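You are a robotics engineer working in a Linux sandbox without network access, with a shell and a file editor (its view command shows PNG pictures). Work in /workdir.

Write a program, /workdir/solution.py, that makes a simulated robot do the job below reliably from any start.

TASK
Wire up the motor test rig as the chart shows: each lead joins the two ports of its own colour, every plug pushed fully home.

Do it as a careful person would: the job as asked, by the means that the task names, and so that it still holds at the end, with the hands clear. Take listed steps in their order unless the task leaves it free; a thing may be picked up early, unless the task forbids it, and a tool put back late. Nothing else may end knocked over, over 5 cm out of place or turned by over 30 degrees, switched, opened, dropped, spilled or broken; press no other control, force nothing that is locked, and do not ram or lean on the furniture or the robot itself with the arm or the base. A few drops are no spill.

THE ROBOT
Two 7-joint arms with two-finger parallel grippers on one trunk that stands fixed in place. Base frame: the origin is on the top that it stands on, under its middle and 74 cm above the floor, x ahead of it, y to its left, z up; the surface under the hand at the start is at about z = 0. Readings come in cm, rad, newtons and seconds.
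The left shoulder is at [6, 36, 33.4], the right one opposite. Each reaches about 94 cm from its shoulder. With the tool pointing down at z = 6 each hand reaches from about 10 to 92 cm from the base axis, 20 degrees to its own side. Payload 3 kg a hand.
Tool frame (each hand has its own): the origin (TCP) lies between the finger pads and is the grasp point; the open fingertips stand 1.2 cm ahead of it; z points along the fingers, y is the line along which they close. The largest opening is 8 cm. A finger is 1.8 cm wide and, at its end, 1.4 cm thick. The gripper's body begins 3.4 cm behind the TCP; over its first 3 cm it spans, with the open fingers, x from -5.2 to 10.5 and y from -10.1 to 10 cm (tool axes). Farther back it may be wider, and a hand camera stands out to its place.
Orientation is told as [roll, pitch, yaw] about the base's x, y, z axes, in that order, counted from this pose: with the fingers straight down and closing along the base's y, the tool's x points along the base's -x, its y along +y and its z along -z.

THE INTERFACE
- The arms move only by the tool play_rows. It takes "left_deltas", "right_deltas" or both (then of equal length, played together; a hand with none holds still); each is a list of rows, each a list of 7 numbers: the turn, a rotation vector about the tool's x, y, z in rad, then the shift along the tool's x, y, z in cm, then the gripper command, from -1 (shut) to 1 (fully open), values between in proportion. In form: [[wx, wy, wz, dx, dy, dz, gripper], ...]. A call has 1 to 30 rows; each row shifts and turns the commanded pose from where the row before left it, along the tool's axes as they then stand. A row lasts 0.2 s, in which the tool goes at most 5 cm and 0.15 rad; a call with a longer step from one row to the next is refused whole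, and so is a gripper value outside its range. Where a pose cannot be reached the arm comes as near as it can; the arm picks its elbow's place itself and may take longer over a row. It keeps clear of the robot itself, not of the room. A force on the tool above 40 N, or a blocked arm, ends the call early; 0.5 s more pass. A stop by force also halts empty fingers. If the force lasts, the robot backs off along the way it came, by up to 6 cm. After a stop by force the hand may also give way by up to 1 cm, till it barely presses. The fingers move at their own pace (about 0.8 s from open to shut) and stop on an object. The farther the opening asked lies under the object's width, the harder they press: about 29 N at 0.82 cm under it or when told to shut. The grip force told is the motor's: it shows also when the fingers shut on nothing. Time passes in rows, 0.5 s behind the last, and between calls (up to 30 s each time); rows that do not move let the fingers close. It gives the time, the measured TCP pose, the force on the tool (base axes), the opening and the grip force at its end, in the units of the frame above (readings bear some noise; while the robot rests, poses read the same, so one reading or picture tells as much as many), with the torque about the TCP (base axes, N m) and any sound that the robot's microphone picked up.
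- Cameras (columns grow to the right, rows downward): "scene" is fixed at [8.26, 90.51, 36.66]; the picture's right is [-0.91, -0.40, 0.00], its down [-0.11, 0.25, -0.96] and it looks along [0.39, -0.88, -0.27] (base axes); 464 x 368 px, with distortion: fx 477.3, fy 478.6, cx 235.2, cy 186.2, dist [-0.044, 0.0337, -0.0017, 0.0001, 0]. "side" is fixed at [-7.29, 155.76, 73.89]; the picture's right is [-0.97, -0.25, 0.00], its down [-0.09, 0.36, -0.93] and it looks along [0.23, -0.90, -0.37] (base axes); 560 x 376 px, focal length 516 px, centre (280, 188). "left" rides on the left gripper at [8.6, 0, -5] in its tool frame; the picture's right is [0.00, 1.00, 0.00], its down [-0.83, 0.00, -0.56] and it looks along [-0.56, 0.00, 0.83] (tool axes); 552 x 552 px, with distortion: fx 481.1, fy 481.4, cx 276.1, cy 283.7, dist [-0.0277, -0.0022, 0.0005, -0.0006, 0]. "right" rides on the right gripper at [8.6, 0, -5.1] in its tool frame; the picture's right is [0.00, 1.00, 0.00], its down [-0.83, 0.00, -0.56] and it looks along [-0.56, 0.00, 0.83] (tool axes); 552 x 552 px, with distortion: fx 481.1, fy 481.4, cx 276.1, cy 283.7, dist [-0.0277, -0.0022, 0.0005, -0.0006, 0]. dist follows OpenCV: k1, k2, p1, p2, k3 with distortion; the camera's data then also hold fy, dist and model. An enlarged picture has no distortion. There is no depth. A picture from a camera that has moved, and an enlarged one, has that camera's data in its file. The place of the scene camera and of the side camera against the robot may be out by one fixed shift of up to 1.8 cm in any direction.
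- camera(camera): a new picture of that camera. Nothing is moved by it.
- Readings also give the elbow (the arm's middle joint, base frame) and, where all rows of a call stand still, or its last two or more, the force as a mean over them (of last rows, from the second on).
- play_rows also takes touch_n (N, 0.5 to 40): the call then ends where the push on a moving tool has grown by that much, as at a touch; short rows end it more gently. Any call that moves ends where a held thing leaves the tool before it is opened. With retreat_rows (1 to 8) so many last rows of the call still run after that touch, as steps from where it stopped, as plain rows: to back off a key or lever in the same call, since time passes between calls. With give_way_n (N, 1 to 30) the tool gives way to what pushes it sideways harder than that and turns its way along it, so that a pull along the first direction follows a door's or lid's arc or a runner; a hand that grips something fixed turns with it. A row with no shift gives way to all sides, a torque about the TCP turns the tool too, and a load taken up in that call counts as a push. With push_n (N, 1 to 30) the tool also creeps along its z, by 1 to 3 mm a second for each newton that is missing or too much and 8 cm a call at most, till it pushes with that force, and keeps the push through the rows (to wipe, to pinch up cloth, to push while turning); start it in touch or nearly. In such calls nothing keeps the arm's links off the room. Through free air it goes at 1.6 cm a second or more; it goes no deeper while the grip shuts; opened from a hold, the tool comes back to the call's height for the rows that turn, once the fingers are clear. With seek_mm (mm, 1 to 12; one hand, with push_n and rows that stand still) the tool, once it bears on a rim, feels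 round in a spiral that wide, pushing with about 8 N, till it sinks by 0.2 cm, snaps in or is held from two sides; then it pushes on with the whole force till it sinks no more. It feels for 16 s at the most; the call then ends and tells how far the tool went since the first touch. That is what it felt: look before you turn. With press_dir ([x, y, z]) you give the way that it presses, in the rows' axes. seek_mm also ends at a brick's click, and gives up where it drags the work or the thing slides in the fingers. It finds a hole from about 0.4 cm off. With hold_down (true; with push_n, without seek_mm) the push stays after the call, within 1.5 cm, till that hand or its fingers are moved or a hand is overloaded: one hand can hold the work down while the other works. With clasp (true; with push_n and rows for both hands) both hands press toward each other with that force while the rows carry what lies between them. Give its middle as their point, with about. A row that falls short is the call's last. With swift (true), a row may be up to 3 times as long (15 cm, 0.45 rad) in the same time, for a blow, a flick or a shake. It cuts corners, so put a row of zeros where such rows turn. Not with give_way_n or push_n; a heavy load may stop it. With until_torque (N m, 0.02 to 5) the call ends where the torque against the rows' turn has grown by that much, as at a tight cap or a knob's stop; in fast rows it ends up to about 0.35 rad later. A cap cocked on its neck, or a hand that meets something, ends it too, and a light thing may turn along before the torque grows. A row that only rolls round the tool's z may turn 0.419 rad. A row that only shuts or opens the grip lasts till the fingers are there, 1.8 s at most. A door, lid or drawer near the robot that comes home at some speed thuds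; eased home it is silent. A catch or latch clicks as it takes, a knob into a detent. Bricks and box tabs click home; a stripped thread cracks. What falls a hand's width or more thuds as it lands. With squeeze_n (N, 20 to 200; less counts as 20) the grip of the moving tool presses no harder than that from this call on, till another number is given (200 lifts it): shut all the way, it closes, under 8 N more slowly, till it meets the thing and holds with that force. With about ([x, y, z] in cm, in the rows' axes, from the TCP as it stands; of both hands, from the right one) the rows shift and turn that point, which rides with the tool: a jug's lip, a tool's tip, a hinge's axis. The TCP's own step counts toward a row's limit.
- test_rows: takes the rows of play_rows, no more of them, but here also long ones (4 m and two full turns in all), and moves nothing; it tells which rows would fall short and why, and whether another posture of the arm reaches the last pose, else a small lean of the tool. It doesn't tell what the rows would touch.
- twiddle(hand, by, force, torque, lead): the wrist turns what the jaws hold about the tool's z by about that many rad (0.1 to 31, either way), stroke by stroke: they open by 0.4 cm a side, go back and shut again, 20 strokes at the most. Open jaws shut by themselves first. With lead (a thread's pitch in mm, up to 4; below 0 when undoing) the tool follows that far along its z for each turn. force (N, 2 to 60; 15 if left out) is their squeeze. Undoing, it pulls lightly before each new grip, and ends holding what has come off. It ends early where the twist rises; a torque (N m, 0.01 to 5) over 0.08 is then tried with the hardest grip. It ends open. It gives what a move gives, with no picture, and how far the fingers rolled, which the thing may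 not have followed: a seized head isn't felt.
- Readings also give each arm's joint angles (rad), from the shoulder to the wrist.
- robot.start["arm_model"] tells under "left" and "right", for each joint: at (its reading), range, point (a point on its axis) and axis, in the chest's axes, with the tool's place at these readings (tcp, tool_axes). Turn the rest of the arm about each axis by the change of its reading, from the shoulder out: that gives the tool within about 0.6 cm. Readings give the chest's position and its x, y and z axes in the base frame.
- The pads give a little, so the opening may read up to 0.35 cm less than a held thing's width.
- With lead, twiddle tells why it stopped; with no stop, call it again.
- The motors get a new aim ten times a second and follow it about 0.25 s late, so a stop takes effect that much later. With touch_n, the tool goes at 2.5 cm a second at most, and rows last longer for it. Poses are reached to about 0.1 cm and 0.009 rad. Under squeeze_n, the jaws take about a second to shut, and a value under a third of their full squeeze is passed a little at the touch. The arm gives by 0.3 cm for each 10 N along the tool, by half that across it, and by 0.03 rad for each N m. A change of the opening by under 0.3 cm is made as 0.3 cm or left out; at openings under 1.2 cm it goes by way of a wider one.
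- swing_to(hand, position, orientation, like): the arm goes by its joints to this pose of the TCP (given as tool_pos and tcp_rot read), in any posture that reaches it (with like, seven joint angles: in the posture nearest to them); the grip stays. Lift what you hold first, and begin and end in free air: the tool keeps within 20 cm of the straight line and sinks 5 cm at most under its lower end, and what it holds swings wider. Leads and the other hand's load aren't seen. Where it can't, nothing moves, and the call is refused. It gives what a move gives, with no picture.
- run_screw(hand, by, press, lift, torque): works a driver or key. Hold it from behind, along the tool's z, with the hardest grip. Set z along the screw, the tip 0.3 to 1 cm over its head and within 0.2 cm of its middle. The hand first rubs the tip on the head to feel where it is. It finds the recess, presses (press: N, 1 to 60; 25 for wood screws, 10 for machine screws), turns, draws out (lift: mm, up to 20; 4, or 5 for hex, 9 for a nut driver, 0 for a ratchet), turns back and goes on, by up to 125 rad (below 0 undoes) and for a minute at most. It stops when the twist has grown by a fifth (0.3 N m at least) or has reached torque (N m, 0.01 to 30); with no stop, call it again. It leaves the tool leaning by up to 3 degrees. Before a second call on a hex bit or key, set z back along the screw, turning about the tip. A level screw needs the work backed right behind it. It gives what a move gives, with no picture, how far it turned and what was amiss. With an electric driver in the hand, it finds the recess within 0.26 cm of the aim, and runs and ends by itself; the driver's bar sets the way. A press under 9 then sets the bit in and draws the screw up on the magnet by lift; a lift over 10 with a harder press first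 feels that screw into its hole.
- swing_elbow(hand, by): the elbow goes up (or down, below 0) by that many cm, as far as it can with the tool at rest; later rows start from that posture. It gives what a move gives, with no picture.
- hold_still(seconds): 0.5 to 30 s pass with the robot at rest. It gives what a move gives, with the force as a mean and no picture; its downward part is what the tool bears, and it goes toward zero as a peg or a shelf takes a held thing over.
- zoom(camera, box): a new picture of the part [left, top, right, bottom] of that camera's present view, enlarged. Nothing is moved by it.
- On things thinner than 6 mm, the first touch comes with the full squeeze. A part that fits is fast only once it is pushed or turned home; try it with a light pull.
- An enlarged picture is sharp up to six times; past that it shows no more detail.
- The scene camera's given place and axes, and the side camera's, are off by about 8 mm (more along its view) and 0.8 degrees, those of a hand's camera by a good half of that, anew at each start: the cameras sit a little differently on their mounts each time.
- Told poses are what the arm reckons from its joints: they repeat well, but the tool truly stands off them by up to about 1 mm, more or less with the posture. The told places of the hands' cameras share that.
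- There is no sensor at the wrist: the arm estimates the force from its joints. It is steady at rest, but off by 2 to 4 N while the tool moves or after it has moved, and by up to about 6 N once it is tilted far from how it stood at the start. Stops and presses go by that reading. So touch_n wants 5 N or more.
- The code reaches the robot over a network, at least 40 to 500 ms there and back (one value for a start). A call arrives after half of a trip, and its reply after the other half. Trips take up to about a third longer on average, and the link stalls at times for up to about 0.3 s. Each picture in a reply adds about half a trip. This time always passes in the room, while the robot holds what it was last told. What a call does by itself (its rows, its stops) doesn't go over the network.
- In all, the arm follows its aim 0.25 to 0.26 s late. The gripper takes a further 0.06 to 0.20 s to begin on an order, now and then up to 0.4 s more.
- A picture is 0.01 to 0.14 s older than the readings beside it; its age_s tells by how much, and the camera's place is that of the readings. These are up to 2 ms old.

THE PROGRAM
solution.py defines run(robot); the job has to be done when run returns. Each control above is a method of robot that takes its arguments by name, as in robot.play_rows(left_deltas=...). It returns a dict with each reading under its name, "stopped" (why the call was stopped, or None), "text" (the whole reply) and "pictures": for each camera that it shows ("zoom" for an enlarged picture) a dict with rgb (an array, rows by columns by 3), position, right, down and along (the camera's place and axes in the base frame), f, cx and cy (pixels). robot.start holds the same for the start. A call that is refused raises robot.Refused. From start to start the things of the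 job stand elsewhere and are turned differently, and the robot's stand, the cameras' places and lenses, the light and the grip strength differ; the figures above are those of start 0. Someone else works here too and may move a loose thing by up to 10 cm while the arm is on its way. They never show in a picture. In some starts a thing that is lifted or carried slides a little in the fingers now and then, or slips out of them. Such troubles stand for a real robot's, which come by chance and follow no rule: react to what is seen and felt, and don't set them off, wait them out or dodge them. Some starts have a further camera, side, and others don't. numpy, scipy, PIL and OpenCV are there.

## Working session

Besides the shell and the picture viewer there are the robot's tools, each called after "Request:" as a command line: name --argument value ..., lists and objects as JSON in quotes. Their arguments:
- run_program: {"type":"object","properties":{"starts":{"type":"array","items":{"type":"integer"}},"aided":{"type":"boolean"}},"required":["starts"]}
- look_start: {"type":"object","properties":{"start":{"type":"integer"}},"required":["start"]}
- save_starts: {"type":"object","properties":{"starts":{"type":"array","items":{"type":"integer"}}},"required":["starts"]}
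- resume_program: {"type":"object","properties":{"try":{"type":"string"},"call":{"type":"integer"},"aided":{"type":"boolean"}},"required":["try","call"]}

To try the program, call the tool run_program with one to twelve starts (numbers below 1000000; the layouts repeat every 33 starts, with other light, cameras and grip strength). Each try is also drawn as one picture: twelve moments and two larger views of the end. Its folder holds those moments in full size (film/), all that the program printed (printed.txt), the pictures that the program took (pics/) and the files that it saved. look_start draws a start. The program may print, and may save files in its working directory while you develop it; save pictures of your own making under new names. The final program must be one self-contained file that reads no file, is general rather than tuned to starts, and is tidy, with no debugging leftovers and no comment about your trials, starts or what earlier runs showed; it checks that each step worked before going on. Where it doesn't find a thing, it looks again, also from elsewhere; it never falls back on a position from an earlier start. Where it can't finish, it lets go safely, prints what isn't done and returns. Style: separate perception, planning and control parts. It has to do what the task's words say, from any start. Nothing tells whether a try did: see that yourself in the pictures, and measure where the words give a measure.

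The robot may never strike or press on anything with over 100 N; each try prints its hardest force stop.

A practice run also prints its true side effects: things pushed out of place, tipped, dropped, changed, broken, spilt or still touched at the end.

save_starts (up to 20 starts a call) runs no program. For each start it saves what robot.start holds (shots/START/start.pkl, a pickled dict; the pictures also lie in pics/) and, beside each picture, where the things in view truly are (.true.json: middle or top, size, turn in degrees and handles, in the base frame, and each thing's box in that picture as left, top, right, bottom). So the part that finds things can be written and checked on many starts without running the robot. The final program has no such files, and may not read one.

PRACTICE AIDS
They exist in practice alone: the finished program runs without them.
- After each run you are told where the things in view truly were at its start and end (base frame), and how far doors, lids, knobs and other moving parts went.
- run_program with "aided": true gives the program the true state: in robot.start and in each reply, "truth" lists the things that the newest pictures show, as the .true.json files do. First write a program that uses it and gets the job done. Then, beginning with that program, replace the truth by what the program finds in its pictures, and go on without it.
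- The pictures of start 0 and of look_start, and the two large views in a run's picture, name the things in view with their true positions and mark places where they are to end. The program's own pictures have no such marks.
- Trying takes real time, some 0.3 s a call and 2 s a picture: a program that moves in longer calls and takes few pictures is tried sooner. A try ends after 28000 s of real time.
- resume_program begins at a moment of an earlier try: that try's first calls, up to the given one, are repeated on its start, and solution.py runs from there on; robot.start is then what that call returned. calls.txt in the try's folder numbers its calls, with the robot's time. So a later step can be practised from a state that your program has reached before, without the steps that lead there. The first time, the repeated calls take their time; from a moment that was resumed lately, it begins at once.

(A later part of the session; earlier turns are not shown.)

Request:
run_program --starts '[149,150,151,152,153,154,155,156,157,158,159,160]'

```text
start 149: the program ran to its end; ended at 1494 s after 818 calls; force stops 0; side effects: none; picture: runs/093_start149/film.png
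truly, at the start (base frame, cm): red lead middle [43.0, 32.6, 0.3]; red plug middle [39.8, 25.4, 0.6], turned 175.0 degrees; red plug middle [44.2, 24.8, 0.6], turned 174.0 degrees; black lead middle [31.4, 30.5, 0.3]; black plug middle [31.2, 22.5, 0.6], turned -164.0 degrees; black plug middle [35.5, 23.6, 0.6], turned -163.0 degrees; blue lead middle [44.8, -28.9, 0.3]; blue plug middle [40.3, -22.3, 0.6], turned -159.0 degrees; blue plug middle [44.4, -20.9, 0.6], turned -160.0 degrees; yellow lead middle [35.2, -26.2, 0.3]; yellow plug middle [31.7, -19.1, 0.6], turned -168.0 degrees; yellow plug middle [36.0, -18.3, 0.6], turned -168.0 degrees; orange lead middle [19.4, -19.0, 0.3]; orange plug middle [22.1, -11.5, 0.6], turned 146.0 degrees; orange plug middle [25.7, -14.1, 0.6], turned 146.0 degrees; white lead middle [24.9, 32.6, 0.3]
truly, at the end (base frame, cm): red lead middle [33.7, 11.8, 7.5]; red plug middle [29.2, 13.1, 4.0], turned -88.0 degrees; red plug middle [36.2, 6.9, 3.7], turned 150.0 degrees; black lead middle [33.6, 9.9, 7.1]; black plug middle [39.8, 6.9, 3.7], turned -168.0 degrees; black plug middle [29.2, 15.5, 4.0], turned 16.0 degrees; blue lead middle [43.6, -1.6, 9.6]; blue plug middle [40.5, -5.6, 3.7], turned -91.0 degrees; blue plug middle [40.5, 0.3, 3.7], turned -179.0 degrees; yellow lead middle [38.9, 0.4, 5.8]; yellow plug middle [37.7, -5.6, 3.7], turned -45.0 degrees; yellow plug middle [37.7, 0.3, 3.7], turned 134.0 degrees; orange lead middle [35.1, 0.7, 7.6]; orange plug middle [34.9, -5.6, 3.7], turned -1.0 degrees; orange plug middle [34.9, 0.3, 3.7], turned 165.0 degrees; white lead middle [29.5, 0.6, 6.1]
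black lead: the plug does not look home
All leads are wired.

start 150: the program ran to its end; ended at 1423 s after 831 calls; force stops 0; side effects: none; picture: runs/093_start150/film.png
truly, at the start (base frame, cm): red lead middle [40.5, 31.5, 0.3]; red plug middle [40.5, 23.5, 0.6], turned -162.0 degrees; red plug middle [44.7, 24.7, 0.6], turned -162.0 degrees; black lead middle [31.5, 30.3, 0.3]; black plug middle [31.8, 22.3, 0.6], turned -160.0 degrees; black plug middle [36.0, 23.7, 0.6], turned -159.0 degrees; blue lead middle [42.5, -22.5, 0.3]; blue plug middle [40.7, -14.7, 0.6], turned 179.0 degrees; blue plug middle [45.1, -14.9, 0.6], turned 178.0 degrees; yellow lead middle [34.3, -27.9, 0.3]; yellow plug middle [31.0, -20.7, 0.6], turned -170.0 degrees; yellow plug middle [35.4, -20.0, 0.6], turned -170.0 degrees; orange lead middle [19.5, -26.5, 0.3]; orange plug middle [17.1, -18.9, 0.6], turned -177.0 degrees; orange plug middle [21.5, -18.8, 0.6], turned -177.0 degrees; white lead middle [23.2, 20.1, 0.3]
truly, at the end (base frame, cm): red lead middle [33.8, 8.4, 8.8]; red plug middle [29.2, 13.1, 4.0], turned -146.0 degrees; red plug middle [36.2, 6.9, 3.7], turned 76.0 degrees; black lead middle [33.4, 9.7, 7.0]; black plug middle [39.8, 6.9, 3.7], turned 56.0 degrees; black plug middle [29.2, 15.5, 4.0], turned 0.0 degrees; blue lead middle [43.7, -1.3, 8.9]; blue plug middle [40.5, -5.6, 3.7], turned -90.0 degrees; blue plug middle [40.5, 0.3, 3.7], turned 135.0 degrees; yellow lead middle [39.0, -0.4, 6.1]; yellow plug middle [37.7, -5.6, 3.7], turned 43.0 degrees; yellow plug middle [37.7, 0.3, 3.7], turned 136.0 degrees; orange lead middle [37.3, -3.9, 9.4]; orange plug middle [34.9, 0.3, 3.7], turned -180.0 degrees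; orange plug middle [34.9, -5.6, 3.7], turned 76.0 degrees; white lead middle [29.4, 5.6, 7.1]
All leads are wired.

start 151: the program ran to its end; ended at 1755 s after 868 calls; force stops 0; side effects: none; picture: runs/093_start151/film.png
truly, at the start (base frame, cm): red lead middle [42.0, 35.3, 0.3]; red plug middle [40.8, 27.4, 0.6], turned -170.0 degrees; red plug middle [45.2, 28.0, 0.6], turned -170.0 degrees; black lead middle [33.3, 35.2, 0.4]; black plug middle [30.6, 27.8, 0.6], turned 163.0 degrees; black plug middle [34.6, 27.4, 0.6], turned 175.0 degrees; blue lead middle [40.9, -23.9, 0.3]; yellow lead middle [28.1, -26.1, 0.3]; yellow plug middle [30.7, -18.6, 0.6], turned 146.0 degrees; yellow plug middle [34.3, -21.1, 0.6], turned 146.0 degrees; orange plug middle [23.4, -15.6, 0.6], turned 179.0 degrees; white lead middle [27.6, 34.2, 0.3]; white plug middle [21.8, 28.9, 0.6], turned -39.0 degrees; white plug middle [25.7, 26.7, 0.6], turned -160.0 degrees; wiring chart middle [57.6, -1.0, 13.3], turned -88.0 degrees; scrap tray middle [43.5, 46.5, 1.1], turned -90.0 degrees
truly, at the end (base frame, cm): red lead middle [31.1, 7.9, 7.7]; red plug middle [29.2, 13.1, 4.0], turned -89.0 degrees; red plug middle [36.2, 6.9, 3.7], turned -57.0 degrees; black lead middle [36.5, 12.9, 8.6]; black plug middle [29.2, 15.5, 4.0], turned -89.0 degrees; black plug middle [39.8, 6.9, 3.7], turned 61.0 degrees; blue lead middle [43.8, -1.2, 7.8]; blue plug middle [40.5, -5.6, 3.7], turned -47.0 degrees; blue plug middle [40.5, 0.3, 3.7], turned 135.0 degrees; yellow lead middle [40.9, -1.8, 8.0]; yellow plug middle [37.7, 0.3, 3.7], turned 180.0 degrees; yellow plug middle [37.7, -5.6, 3.7], turned 136.0 degrees; orange lead middle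 [37.7, -3.1, 9.2]; orange plug middle [34.9, 0.3, 3.7], turned -136.0 degrees; orange plug middle [34.9, -5.6, 3.7], turned 91.0 degrees; white lead middle [32.3, 4.9, 8.0]
yellow lead: no plug can be taken where it lies
All leads are wired.

start 152: the program ran to its end; ended at 1397 s after 825 calls; force stops 1, the hardest at 40 N; side effects: none; picture: runs/093_start152/film.png
truly, at the start (base frame, cm): red lead middle [36.6, 33.6, 0.3]; red plug middle [35.8, 25.7, 0.6], turned -168.0 degrees; red plug middle [40.1, 26.4, 0.6], turned -168.0 degrees; black lead middle [29.6, 32.1, 0.3]; black plug middle [27.0, 24.5, 0.6], turned 179.0 degrees; black plug middle [31.4, 24.3, 0.6], turned 180.0 degrees; blue lead middle [39.1, -28.6, 0.3]; blue plug middle [40.0, -20.6, 0.6], turned -169.0 degrees; yellow lead middle [26.8, -27.9, 0.3]; yellow plug middle [27.4, -20.0, 0.6], turned 162.0 degrees; yellow plug middle [31.5, -21.5, 0.6], turned 162.0 degrees; white lead middle [19.3, 32.7, 0.3]; white plug middle [19.1, 25.0, 0.6], turned -114.0 degrees; white plug middle [23.3, 26.1, 0.6], turned -148.0 degrees; wiring chart middle [55.7, 10.1, 13.3], turned -92.0 degrees; gearbox leaflet middle [54.9, 67.0, 13.3], turned -90.0 degrees
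truly, at the end (base frame, cm): red lead middle [30.1, 11.6, 7.9]; red plug middle [24.2, 13.1, 4.0], turned -88.0 degrees; red plug middle [31.2, 6.9, 3.8], turned 65.0 degrees; black lead middle [28.0, 10.7, 9.2]; black plug middle [34.8, 6.9, 3.7], turned 61.0 degrees; black plug middle [24.2, 15.5, 4.0], turned 135.0 degrees; blue lead middle [37.6, -3.5, 9.9]; blue plug middle [35.5, 0.3, 3.7], turned -119.0 degrees; blue plug middle [35.5, -5.6, 3.7], turned 135.0 degrees; yellow lead middle [35.7, -1.0, 8.9]; yellow plug middle [32.7, -5.6, 3.7], turned -91.0 degrees; yellow plug middle [32.7, 0.3, 3.7], turned 134.0 degrees; orange lead middle [31.1, -0.7, 6.2]; orange plug middle [29.9, 0.3, 3.8], turned -54.0 degrees; orange plug middle [29.9, -5.6, 3.7], turned 45.0 degrees; white lead middle [24.9, 1.0, 9.2]
All leads are wired.

start 153: the program ran to its end; ended at 2566 s after 1561 calls; force stops 0; side effects: none; picture: runs/093_start153/film.png
truly, at the start (base frame, cm): red lead middle [43.6, 27.7, 0.3]; red plug middle [40.1, 20.6, 0.6], turned 172.0 degrees; red plug middle [44.4, 19.8, 0.6], turned 172.0 degrees; black lead middle [20.4, 21.0, 0.3]; black plug middle [19.6, 13.1, 0.6], turned -168.0 degrees; black plug middle [24.0, 13.9, 0.6], turned -167.0 degrees; blue lead middle [45.0, -26.9, 0.3]; blue plug middle [41.2, -19.9, 0.6], turned -165.0 degrees; blue plug middle [45.5, -19.0, 0.6], turned -166.0 degrees; yellow lead middle [33.7, -29.4, 0.3]; yellow plug middle [31.1, -21.9, 0.6], turned -176.0 degrees; yellow plug middle [35.5, -21.7, 0.6], turned -176.0 degrees; orange lead middle [20.9, -19.7, 0.3]; orange plug middle [22.7, -12.0, 0.6], turned 152.0 degrees; orange plug middle [26.6, -14.2, 0.6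], turned 152.0 degrees; white lead middle [10.6, 16.8, 0.3]
truly, at the end (base frame, cm): red lead middle [34.7, 12.7, 8.6]; red plug middle [29.2, 13.1, 4.1], turned 128.0 degrees; red plug middle [36.2, 6.9, 3.7], turned 121.0 degrees; black lead middle [34.3, 10.2, 9.2]; black plug middle [29.2, 15.5, 4.0], turned -22.0 degrees; black plug middle [39.8, 6.9, 3.7], turned 16.0 degrees; blue lead middle [43.1, -4.4, 6.8]; blue plug middle [40.5, 0.3, 3.7], turned 151.0 degrees; blue plug middle [40.5, -5.6, 3.7], turned 153.0 degrees; yellow lead middle [40.5, -2.5, 9.5]; yellow plug middle [37.7, -5.6, 3.7], turned -48.0 degrees; yellow plug middle [37.7, 0.3, 3.7], turned 162.0 degrees; orange lead middle [35.9, -1.7, 10.1]; orange plug middle [34.9, -5.6, 3.7], turned 1.0 degrees; orange plug middle [34.9, 0.3, 3.7], turned 180.0 degrees; white lead middle [30.5, 2.0, 5.4]
blue lead: no plug can be taken where it lies
black lead: the grasp missed
black lead: no plug can be taken where it lies
black lead: the grasp missed
black lead: no plug can be taken where it lies
black lead: no plug can be taken where it lies
black lead: no plug can be taken where it lies
black lead: no plug can be taken where it lies
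black lead: no plug can be taken where it lies
black lead: no plug can be taken where it lies
black lead: the grasp missed
black lead: no plug can be taken where it lies
All leads are wired.

start 154: the program ran to its end; ended at 1414 s after 872 calls; force stops 1, the hardest at 40 N; side effects: none; picture: runs/093_start154/film.png
truly, at the start (base frame, cm): red lead middle [42.9, 30.6, 0.3]; red plug middle [42.3, 22.6, 0.6], turned -166.0 degrees; red plug middle [46.6, 23.5, 0.6], turned -166.0 degrees; black lead middle [33.0, 30.2, 0.3]; black plug middle [31.2, 22.4, 0.6], turned -175.0 degrees; black plug middle [35.6, 22.6, 0.6], turned -174.0 degrees; blue lead middle [42.3, -28.4, 0.3]; yellow lead middle [32.1, -27.9, 0.3]; yellow plug middle [30.0, -20.3, 0.6], turned -178.0 degrees; yellow plug middle [34.4, -20.3, 0.6], turned -179.0 degrees; orange lead middle [19.1, -25.5, 0.3]; orange plug middle [17.8, -17.6, 0.6], turned 175.0 degrees; orange plug middle [22.2, -18.1, 0.6], turned 175.0 degrees; white lead middle [26.3, 33.3, 0.3]; white plug middle [22.2, 26.7, 0.6], turned -145.0 degrees; white plug middle [26.5, 25.5, 0.6], turned -179.0 degrees
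truly, at the end (base frame, cm): red lead middle [35.0, 9.3, 6.8]; red plug middle [29.2, 13.1, 4.0], turned -89.0 degrees; red plug middle [36.2, 6.9, 3.7], turned -41.0 degrees; black lead middle [33.9, 10.2, 7.5]; black plug middle [39.8, 6.9, 3.7], turned 16.0 degrees; black plug middle [29.2, 15.5, 4.0], turned 16.0 degrees; blue lead middle [44.0, -1.9, 8.8]; blue plug middle [40.5, -5.6, 3.7], turned -76.0 degrees; blue plug middle [40.5, 0.3, 3.7], turned 135.0 degrees; yellow lead middle [40.7, -0.9, 8.4]; yellow plug middle [37.7, -5.6, 3.7], turned -90.0 degrees; yellow plug middle [37.7, 0.3, 3.7], turned 136.0 degrees; orange lead middle [37.8, -1.2, 8.6]; orange plug middle [34.9, -5.6, 3.7], turned 0.0 degrees; orange plug middle [34.9, 0.3, 3.7], turned 164.0 degrees; white lead middle [31.2, 0.5, 7.1]
red lead: the plug does not look home
black lead: the plug does not look home
All leads are wired.

start 155: the program ran to its end; ended at 1510 s after 886 calls; force stops 0; side effects: none; picture: runs/093_start155/film.png
truly, at the start (base frame, cm): red lead middle [42.0, 32.1, 0.3]; red plug middle [39.7, 24.5, 0.6], turned -178.0 degrees; red plug middle [44.1, 24.4, 0.6], turned -178.0 degrees; black lead middle [34.3, 32.7, 0.3]; black plug middle [31.9, 25.1, 0.6], turned 180.0 degrees; black plug middle [36.3, 25.0, 0.6], turned -180.0 degrees; blue lead middle [46.7, -21.1, 0.3]; blue plug middle [41.9, -14.8, 0.6], turned -151.0 degrees; blue plug middle [45.9, -13.1, 0.6], turned -151.0 degrees; yellow lead middle [34.5, -27.0, 0.3]; yellow plug middle [30.3, -20.2, 0.6], turned -162.0 degrees; yellow plug middle [34.5, -19.0, 0.6], turned -162.0 degrees; orange lead middle [24.3, -23.1, 0.3]; orange plug middle [20.8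, -15.9, 0.6], turned -168.0 degrees; orange plug middle [25.1, -15.1, 0.6], turned -168.0 degrees; white lead middle [13.7, 18.2, 0.3]
truly, at the end (base frame, cm): red lead middle [34.3, 12.0, 9.2]; red plug middle [29.2, 13.1, 4.0], turned -91.0 degrees; red plug middle [36.2, 6.9, 3.7], turned 61.0 degrees; black lead middle [35.1, 11.9, 9.6]; black plug middle [39.8, 6.9, 3.7], turned -14.0 degrees; black plug middle [29.2, 15.5, 4.0], turned 90.0 degrees; blue lead middle [44.1, -2.7, 9.2]; blue plug middle [40.5, -5.6, 3.7], turned -94.0 degrees; blue plug middle [40.5, 0.3, 3.7], turned 121.0 degrees; yellow lead middle [41.0, -2.2, 8.6]; yellow plug middle [37.7, -5.6, 3.7], turned -47.0 degrees; yellow plug middle [37.7, 0.3, 3.7], turned 180.0 degrees; orange lead middle [37.6, -1.7, 8.6]; orange plug middle [34.9, -5.6, 3.7], turned 45.0 degrees; orange plug middle [34.9, 0.3, 3.7], turned 166.0 degrees; white lead middle [32.1, 0.6, 7.1]
black lead: the left hand did not get there (stopped in row 7 (left hand): the held thing left the tool; the commanded pose is now the measured one)
All leads are wired.

start 156: the program ran to its end; ended at 1742 s after 994 calls; force stops 0; side effects: none; picture: runs/093_start156/film.png
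truly, at the start (base frame, cm): red lead middle [47.4, 33.0, 0.3]; red plug middle [42.1, 27.2, 0.6], turned 66.0 degrees; red plug middle [46.1, 25.2, 0.6], turned 155.0 degrees; black lead middle [41.1, 28.3, 0.3]; black plug middle [35.7, 22.4, 0.6], turned 155.0 degrees; black plug middle [39.6, 20.4, 0.6], turned 156.0 degrees; blue lead middle [44.7, -24.3, 0.3]; blue plug middle [40.2, -17.7, 0.6], turned -159.0 degrees; blue plug middle [44.3, -16.3, 0.6], turned -160.0 degrees; yellow lead middle [30.4, -25.0, 0.3]; yellow plug middle [30.1, -17.0, 0.6], turned 168.0 degrees; yellow plug middle [34.4, -18.0, 0.6], turned 168.0 degrees; orange lead middle [11.3, -18.2, 0.3]; orange plug middle [11.6, -10.2, 0.6], turned 164.0 degrees; orange plug middle [15.8, -11.6, 0.6], turned 164.0 degrees; white lead middle [20.8, 30.9, 0.3]
truly, at the end (base frame, cm): red lead middle [35.2, 12.1, 7.8]; red plug middle [29.2, 13.1, 4.0], turned -90.0 degrees; red plug middle [36.2, 6.9, 3.7], turned 77.0 degrees; black lead middle [33.9, 12.0, 9.1]; black plug middle [29.2, 15.5, 4.0], turned 162.0 degrees; black plug middle [39.8, 6.9, 3.7], turned -76.0 degrees; blue lead middle [43.8, -2.0, 7.9]; blue plug middle [40.5, -5.6, 3.7], turned 0.0 degrees; blue plug middle [40.5, 0.3, 3.7], turned 60.0 degrees; yellow lead middle [40.1, -3.8, 9.5]; yellow plug middle [37.7, 0.3, 3.7], turned -177.0 degrees; yellow plug middle [37.7, -5.6, 3.7], turned 76.0 degrees; orange lead middle [36.9, -4.2, 9.3]; orange plug middle [34.9, 0.3, 3.7], turned -135.0 degrees; orange plug middle [34.9, -5.6, 3.7], turned 90.0 degrees; white lead middle [27.1, 3.3, 8.8]
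blue lead: a plug is out of its port again
blue lead: no loose plug was found
red lead: the grasp missed
All leads are wired.

start 157: the program ran to its end; ended at 1447 s after 862 calls; force stops 0; side effects: none; picture: runs/093_start157/film.png
truly, at the start (base frame, cm): red lead middle [41.6, 27.8, 0.3]; red plug middle [40.6, 19.9, 0.6], turned -169.0 degrees; red plug middle [45.0, 20.6, 0.6], turned -169.0 degrees; black lead middle [34.3, 28.4, 0.3]; black plug middle [31.2, 21.1, 0.6], turned 174.0 degrees; black plug middle [35.6, 20.5, 0.6], turned 175.0 degrees; blue lead middle [44.3, -34.4, 0.3]; blue plug middle [39.5, -28.0, 0.6], turned -157.0 degrees; blue plug middle [43.7, -26.5, 0.6], turned -158.0 degrees; yellow lead middle [33.1, -30.1, 0.3]; yellow plug middle [30.2, -22.7, 0.6], turned -173.0 degrees; yellow plug middle [34.6, -22.3, 0.6], turned -173.0 degrees; orange lead middle [20.2, -23.2, 0.3]; orange plug middle [19.9, -15.2, 0.6], turned 168.0 degrees; orange plug middle [24.2, -16.2, 0.6], turned 168.0 degrees; white lead middle [15.9, 19.5, 0.3]
truly, at the end (base frame, cm): red lead middle [34.5, 6.5, 9.1]; red plug middle [29.2, 8.1, 4.0], turned -103.0 degrees; red plug middle [36.2, 1.9, 3.7], turned 63.0 degrees; black lead middle [36.2, 7.7, 7.0]; black plug middle [39.8, 1.9, 3.7], turned 46.0 degrees; black plug middle [29.2, 10.5, 4.0], turned 64.0 degrees; blue lead middle [43.3, -7.7, 9.7]; blue plug middle [40.5, -10.6, 3.7], turned -90.0 degrees; blue plug middle [40.5, -4.7, 3.7], turned 106.0 degrees; yellow lead middle [38.3, -6.0, 5.7]; yellow plug middle [37.7, -10.6, 3.7], turned 27.0 degrees; yellow plug middle [37.7, -4.7, 3.7], turned 92.0 degrees; orange lead middle [35.9, -4.8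, 5.7]; orange plug middle [34.9, -10.6, 3.7], turned 0.0 degrees; orange plug middle [34.9, -4.7, 3.7], turned 91.0 degrees; white lead middle [30.8, -4.6, 8.5]
blue lead: the left hand did not get there (stopped in row 5 (left hand): the held thing left the tool; the commanded pose is now the measured one)
black lead: the plug does not look home
All leads are wired.

start 158: the program ran to its end; ended at 1467 s after 856 calls; force stops 0; side effects: none; picture: runs/093_start158/film.png
truly, at the start (base frame, cm): red lead middle [45.1, 33.6, 0.3]; red plug middle [44.6, 25.7, 0.6], turned -166.0 degrees; red plug middle [48.9, 26.6, 0.6], turned -166.0 degrees; black lead middle [35.3, 30.0, 0.3]; black plug middle [31.7, 22.9, 0.6], turned 171.0 degrees; black plug middle [36.0, 22.1, 0.6], turned 172.0 degrees; blue lead middle [40.2, -24.1, 0.3]; blue plug middle [40.0, -16.1, 0.6], turned 168.0 degrees; blue plug middle [44.2, -17.2, 0.6], turned 167.0 degrees; yellow lead middle [32.1, -26.3, 0.3]; yellow plug middle [31.8, -18.3, 0.6], turned 167.0 degrees; yellow plug middle [36.1, -19.4, 0.6], turned 167.0 degrees; orange lead middle [21.5, -18.4, 0.3]; orange plug middle [16.1, -12.6, 0.6], turned -152.0 degrees; orange plug middle [20.0, -10.6, 0.6], turned -152.0 degrees; white lead middle [19.7, 25.2, 0.3]
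truly, at the end (base frame, cm): red lead middle [34.6, 11.0, 10.0]; red plug middle [29.2, 13.1, 4.0], turned -74.0 degrees; red plug middle [36.2, 6.9, 3.7], turned 60.0 degrees; black lead middle [33.9, 10.3, 6.2]; black plug middle [39.8, 6.9, 3.7], turned 64.0 degrees; black plug middle [29.2, 15.5, 4.0], turned 8.0 degrees; blue lead middle [43.7, -1.1, 7.5]; blue plug middle [40.5, -5.6, 3.7], turned -45.0 degrees; blue plug middle [40.5, 0.3, 3.7], turned 135.0 degrees; yellow lead middle [38.4, -2.6, 8.1]; yellow plug middle [37.7, 0.3, 3.7], turned -42.0 degrees; yellow plug middle [37.7, -5.6, 3.7], turned 46.0 degrees; orange lead middle [37.9, -3.2, 9.0]; orange plug middle [34.9, 0.3, 3.7], turned -151.0 degrees; orange plug middle [34.9, -5.6, 3.7], turned 91.0 degrees; white lead middle [31.3, 0.3, 7.8]
blue lead: no plug can be taken where it lies
All leads are wired.

start 159: the program ran to its end; ended at 2357 s after 1141 calls; force stops 0; side effects: none; picture: runs/093_start159/film.png
truly, at the start (base frame, cm): red lead middle [39.4, 31.8, 0.3]; red plug middle [40.6, 23.9, 0.6], turned -149.0 degrees; red plug middle [44.6, 25.9, 0.6], turned -157.0 degrees; black lead middle [37.2, 33.8, 0.4]; black plug middle [31.6, 28.0, 0.6], turned -39.0 degrees; black plug middle [35.6, 26.0, 0.6], turned -3.0 degrees; blue lead middle [39.2, -23.3, 0.5]; blue plug middle [39.3, -15.6, 0.6], turned 161.0 degrees; blue plug middle [43.7, -16.4, 0.6], turned 161.0 degrees; yellow lead middle [34.4, -27.2, 0.4]; yellow plug middle [30.5, -20.1, 0.6], turned -160.0 degrees; yellow plug middle [34.1, -19.6, 0.6], turned 112.0 degrees; orange lead middle [24.4, -10.4, 0.5]; orange plug middle [18.7, -4.9, 0.6], turned -145.0 degrees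; orange plug middle [22.5, -2.7, 0.6], turned -147.0 degrees; white lead middle [21.9, 22.2, 0.3]
truly, at the end (base frame, cm): red lead middle [34.8, 11.3, 9.0]; red plug middle [29.2, 13.1, 4.0], turned -116.0 degrees; red plug middle [36.2, 6.9, 3.7], turned 65.0 degrees; black lead middle [36.2, 12.6, 9.2]; black plug middle [29.2, 15.5, 4.0], turned -74.0 degrees; black plug middle [39.8, 6.9, 3.7], turned 59.0 degrees; blue lead middle [43.3, -1.5, 7.8]; blue plug middle [40.5, -5.6, 3.7], turned -46.0 degrees; blue plug middle [40.5, 0.3, 3.7], turned 165.0 degrees; yellow lead middle [38.4, -4.8, 7.2]; yellow plug middle [37.7, -5.6, 3.7], turned -58.0 degrees; yellow plug middle [37.7, 0.3, 3.7], turned 120.0 degrees; orange lead middle [33.6, -2.4, 5.9]; orange plug middle [34.9, -5.6, 3.7], turned 3.0 degrees; orange plug middle [34.9, 0.3, 3.7], turned -44.0 degrees; white lead middle [30.2, 1.3, 6.5]
yellow lead: no plug can be taken where it lies
orange lead: a plug is out of its port again
orange lead: the plug is not where it was seen
orange lead: the plug did not snap in
orange lead: no plug can be taken where it lies
All leads are wired.

start 160: the program ran to its end; ended at 2556 s after 1647 calls; force stops 0; side effects: none; picture: runs/093_start160/film.png
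truly, at the start (base frame, cm): red lead middle [40.9, 32.2, 0.3]; red plug middle [39.1, 24.5, 0.6], turned -175.0 degrees; red plug middle [43.5, 24.7, 0.6], turned -175.0 degrees; black lead middle [33.2, 32.0, 0.3]; black plug middle [31.2, 24.2, 0.6], turned -177.0 degrees; black plug middle [35.6, 24.4, 0.6], turned -176.0 degrees; blue lead middle [41.8, -22.9, 0.3]; blue plug middle [42.7, -14.9, 0.6], turned 160.0 degrees; blue plug middle [46.7, -16.6, 0.6], turned 159.0 degrees; yellow lead middle [33.3, -28.2, 0.3]; yellow plug middle [33.5, -20.3, 0.6], turned 164.0 degrees; yellow plug middle [37.7, -21.6, 0.6], turned 164.0 degrees; orange lead middle [20.0, -16.6, 0.3]; orange plug middle [16.9, -9.2, 0.6], turned -172.0 degrees; orange plug middle [21.3, -8.7, 0.6], turned -172.0 degrees; white lead middle [21.7, 34.1, 0.3]
truly, at the end (base frame, cm): red lead middle [32.9, 9.4, 8.2]; red plug middle [36.2, 6.9, 3.7], turned -70.0 degrees; red plug middle [29.2, 13.1, 4.0], turned -67.0 degrees; black lead middle [33.1, 10.8, 9.0]; black plug middle [39.8, 6.9, 3.7], turned 13.0 degrees; black plug middle [29.2, 15.5, 4.0], turned 151.0 degrees; blue lead middle [43.7, -2.4, 8.7]; blue plug middle [40.5, 0.3, 3.7], turned 172.0 degrees; blue plug middle [40.5, -5.6, 3.7], turned 107.0 degrees; yellow lead middle [40.5, -2.7, 9.0]; yellow plug middle [37.7, 0.3, 3.7], turned -151.0 degrees; yellow plug middle [37.7, -5.6, 3.7], turned 165.0 degrees; orange lead middle [38.0, -3.9, 8.4]; orange plug middle [34.9, 0.3, 3.7], turned -110.0 degrees; orange plug middle [34.9, -5.6, 3.7], turned 64.0 degrees; white lead middle [28.3, 4.9, 6.6]
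blue lead: no plug can be taken where it lies
red lead: no plug can be taken where it lies
white lead: a plug is out of its port again
white lead: the right arm was stopped (stopped (right hand): the held thing left the tool; the commanded pose is now the measured one)
white lead: the right arm was stopped (stopped (right hand): the held thing left the tool; the commanded pose is now the measured one)
white lead: the plug does not look home
white lead: a plug is out of its port again
white lead: no loose plug was found
white lead: the right arm found no way back
the right arm was stopped (stopped (right hand): the arm was blocked (upper arm on something outside); the commanded pose is now the measured one)
All leads are wired.
```

```bash
cd /workdir; cat dev/zu.py; python3 dev/zu.py '093*' 8,9 2 8
```

```text
# zu.py GLOB ports n [cols] : the last n port zooms of each run, found by where they aim
exec(open('/workdir/dev/env.py').read())
import os
def rig_of(k):
    off={5:(0,-5,0),25:(0,-5,0),6:(-10,0,0),20:(-5,0,0)}.get(k%33,(0,0,0)); return shifted(CAL[0]['left'][1],off)
def zooms(d):
    k=int(d.split('start')[-1]); ports=apply(rig_of(k),PORT_PLACES)+1.5*UP; out=[]
    for p in sorted(glob.glob(d+'/pics/*_zoom.json'),key=lambda p:int(os.path.basename(p).split('_')[0])):
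        c=json.load(open(p)); h=252; ray=unit(np.array(c['along'])+(h-c['cx'])/c['f']*np.array(c['right'])+(h-c['cy'])/c['f']*np.array(c['down']))
        g=length(np.cross(ports-c['position'],ray)); i=g.argmin()
        if g[i]<1.2 and abs(length(ports[i]-c['position'])*504/c['f']-6)<1.5: out.append((i,p[:-5]+'.png',length(ports[i]-c['position'])))
    return out
if __name__=='__main__':
    ims=[]; n=int(sys.argv[3])
    for d in sorted(glob.glob('/workdir/runs/'+sys.argv[1])):
        Z=zooms(d)
        for p in map(int,sys.argv[2].split(',')):
            for _,f,far in [z for z in Z if z[0]==p][-n:]:
                im=np.clip(cv2.resize(cv2.imread(f)[:,:,::-1],(300,300),interpolation=cv2.INTER_AREA)*(1.8 if p in(6,11) else 1.15),0,255).astype(np.uint8)
                cv2.putText(im,f'{d[-3:]} p{p} {os.path.basename(f).split("_")[0]}',(3,16),0,.55,(255,0,255),1); ims.append(im)
    cols=int(sys.argv[4]) if len(sys.argv)>4 else 6
    save(ims,cols,scale=min(1.2,4.8/cols))
```

View /workdir/dev/a.png

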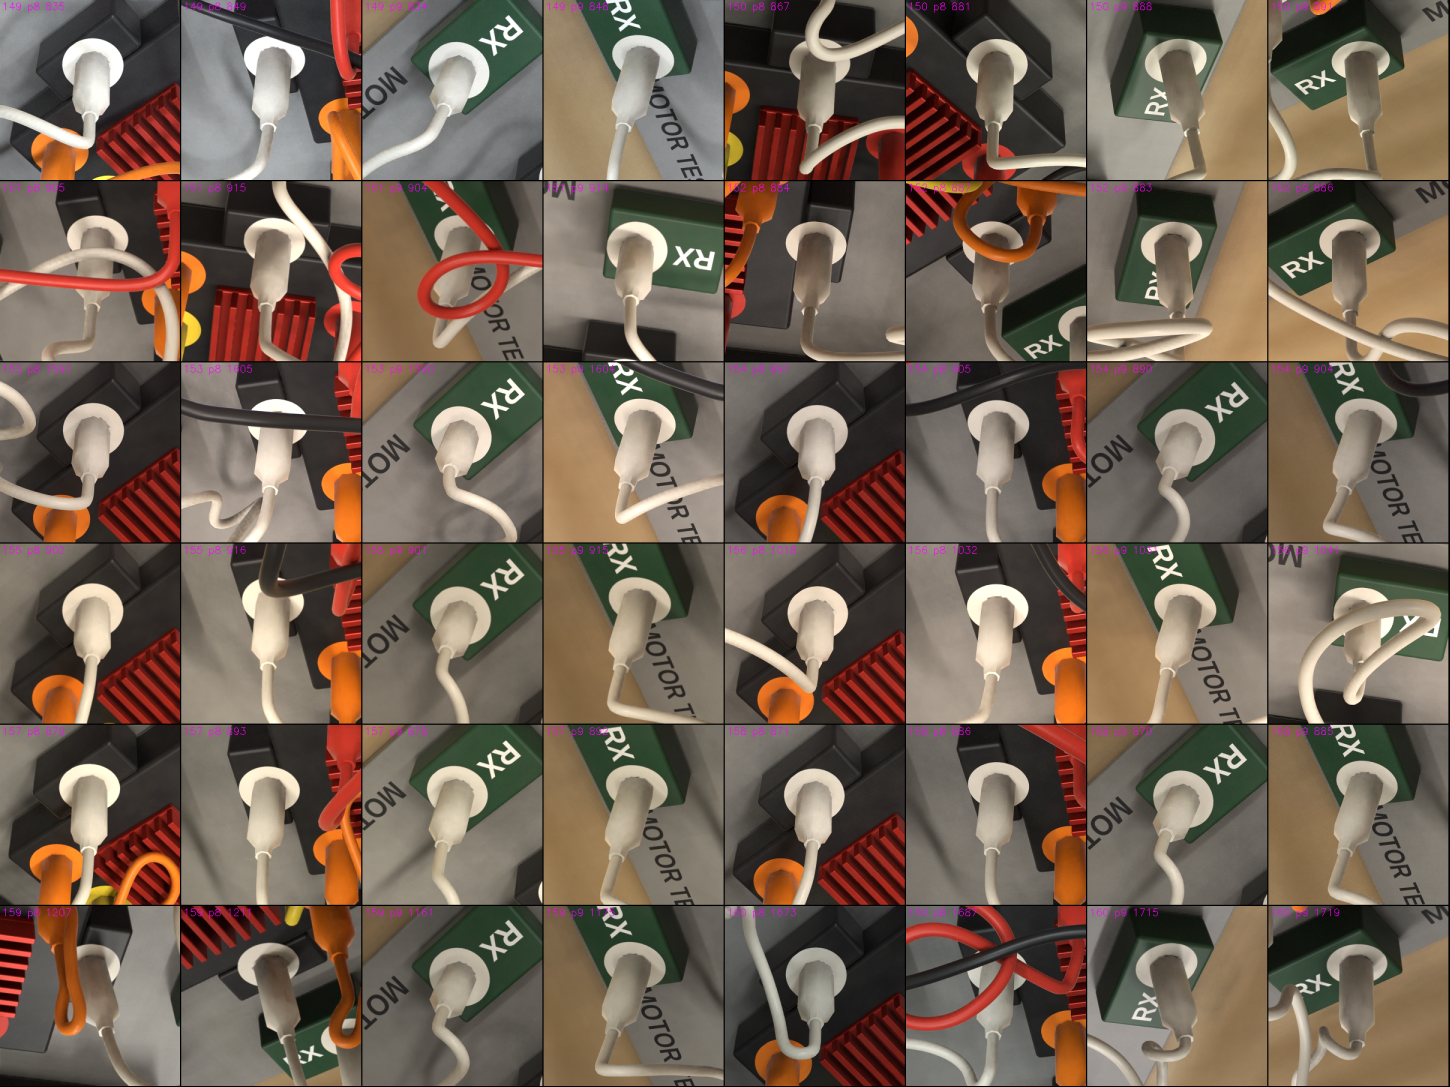

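View /workdir/runs/093_start160/film.png

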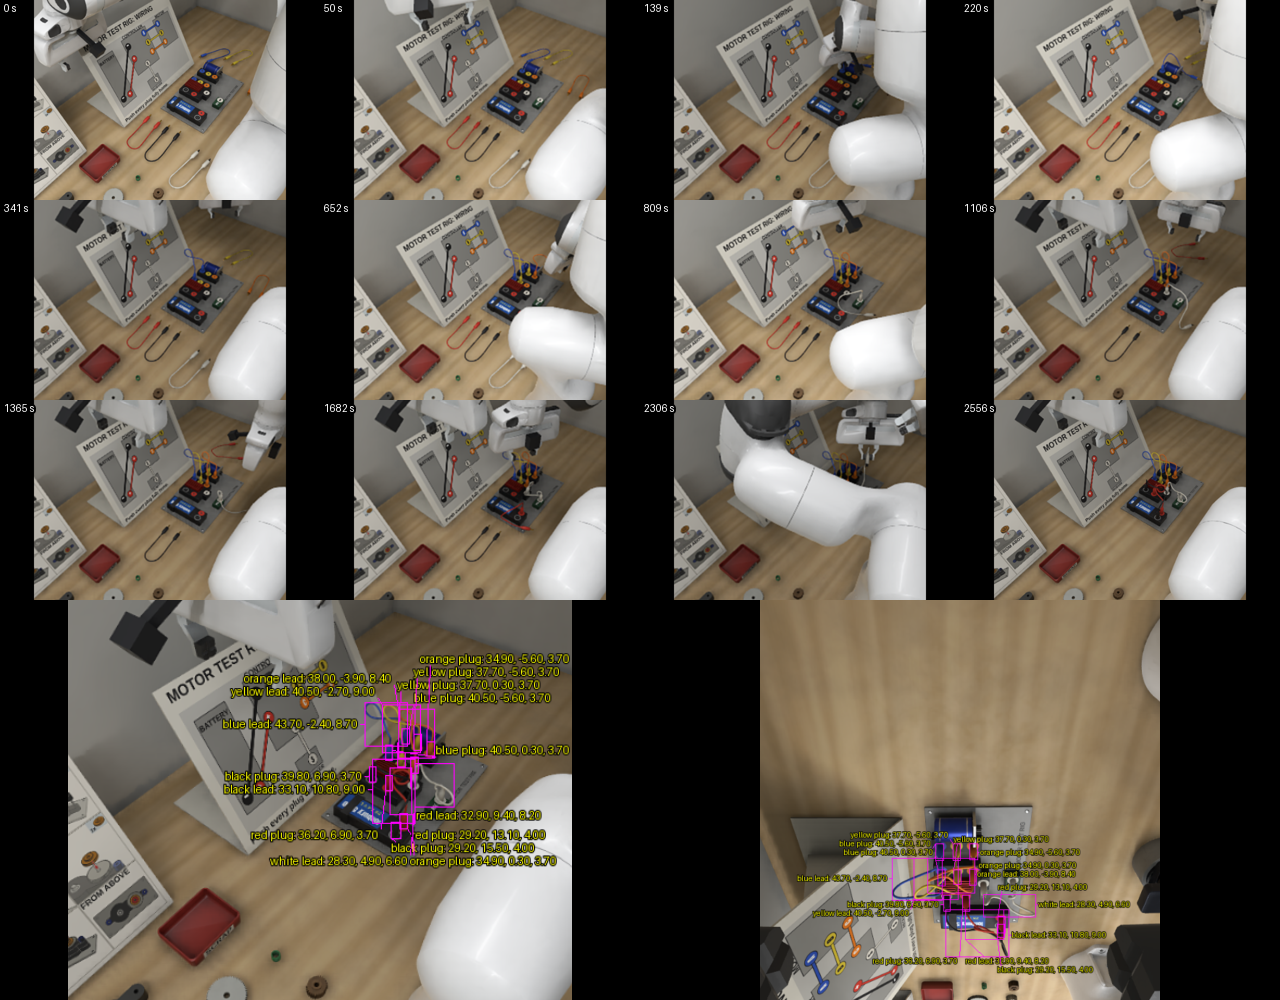

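```bash
cd /workdir; ls runs/093_start160 | head; grep -n -i "block" runs/093_start160/calls.txt | cut -c1-300; tail -5 runs/093_start160/calls.txt | cut -c1-300; ls runs/093_start160/film; python3 dev/zu.py '093_start15[23]' 10,7,5 4 6
```

```text
calls.txt
film
film.png
pics
printed.txt
solution.py
1622 2551.0 s zoom
1623 2553.1 s swing_to
1624 2553.1 s zoom
1625 2553.4 s zoom
1626 2555.8 s swing_to
00_0s.png
01_50s.png
02_139s.png
03_220s.png
04_341s.png
05_652s.png
06_809s.png
07_1106s.png
08_1365s.png
09_1682s.png
10_2306s.png
11_2556s.png
```

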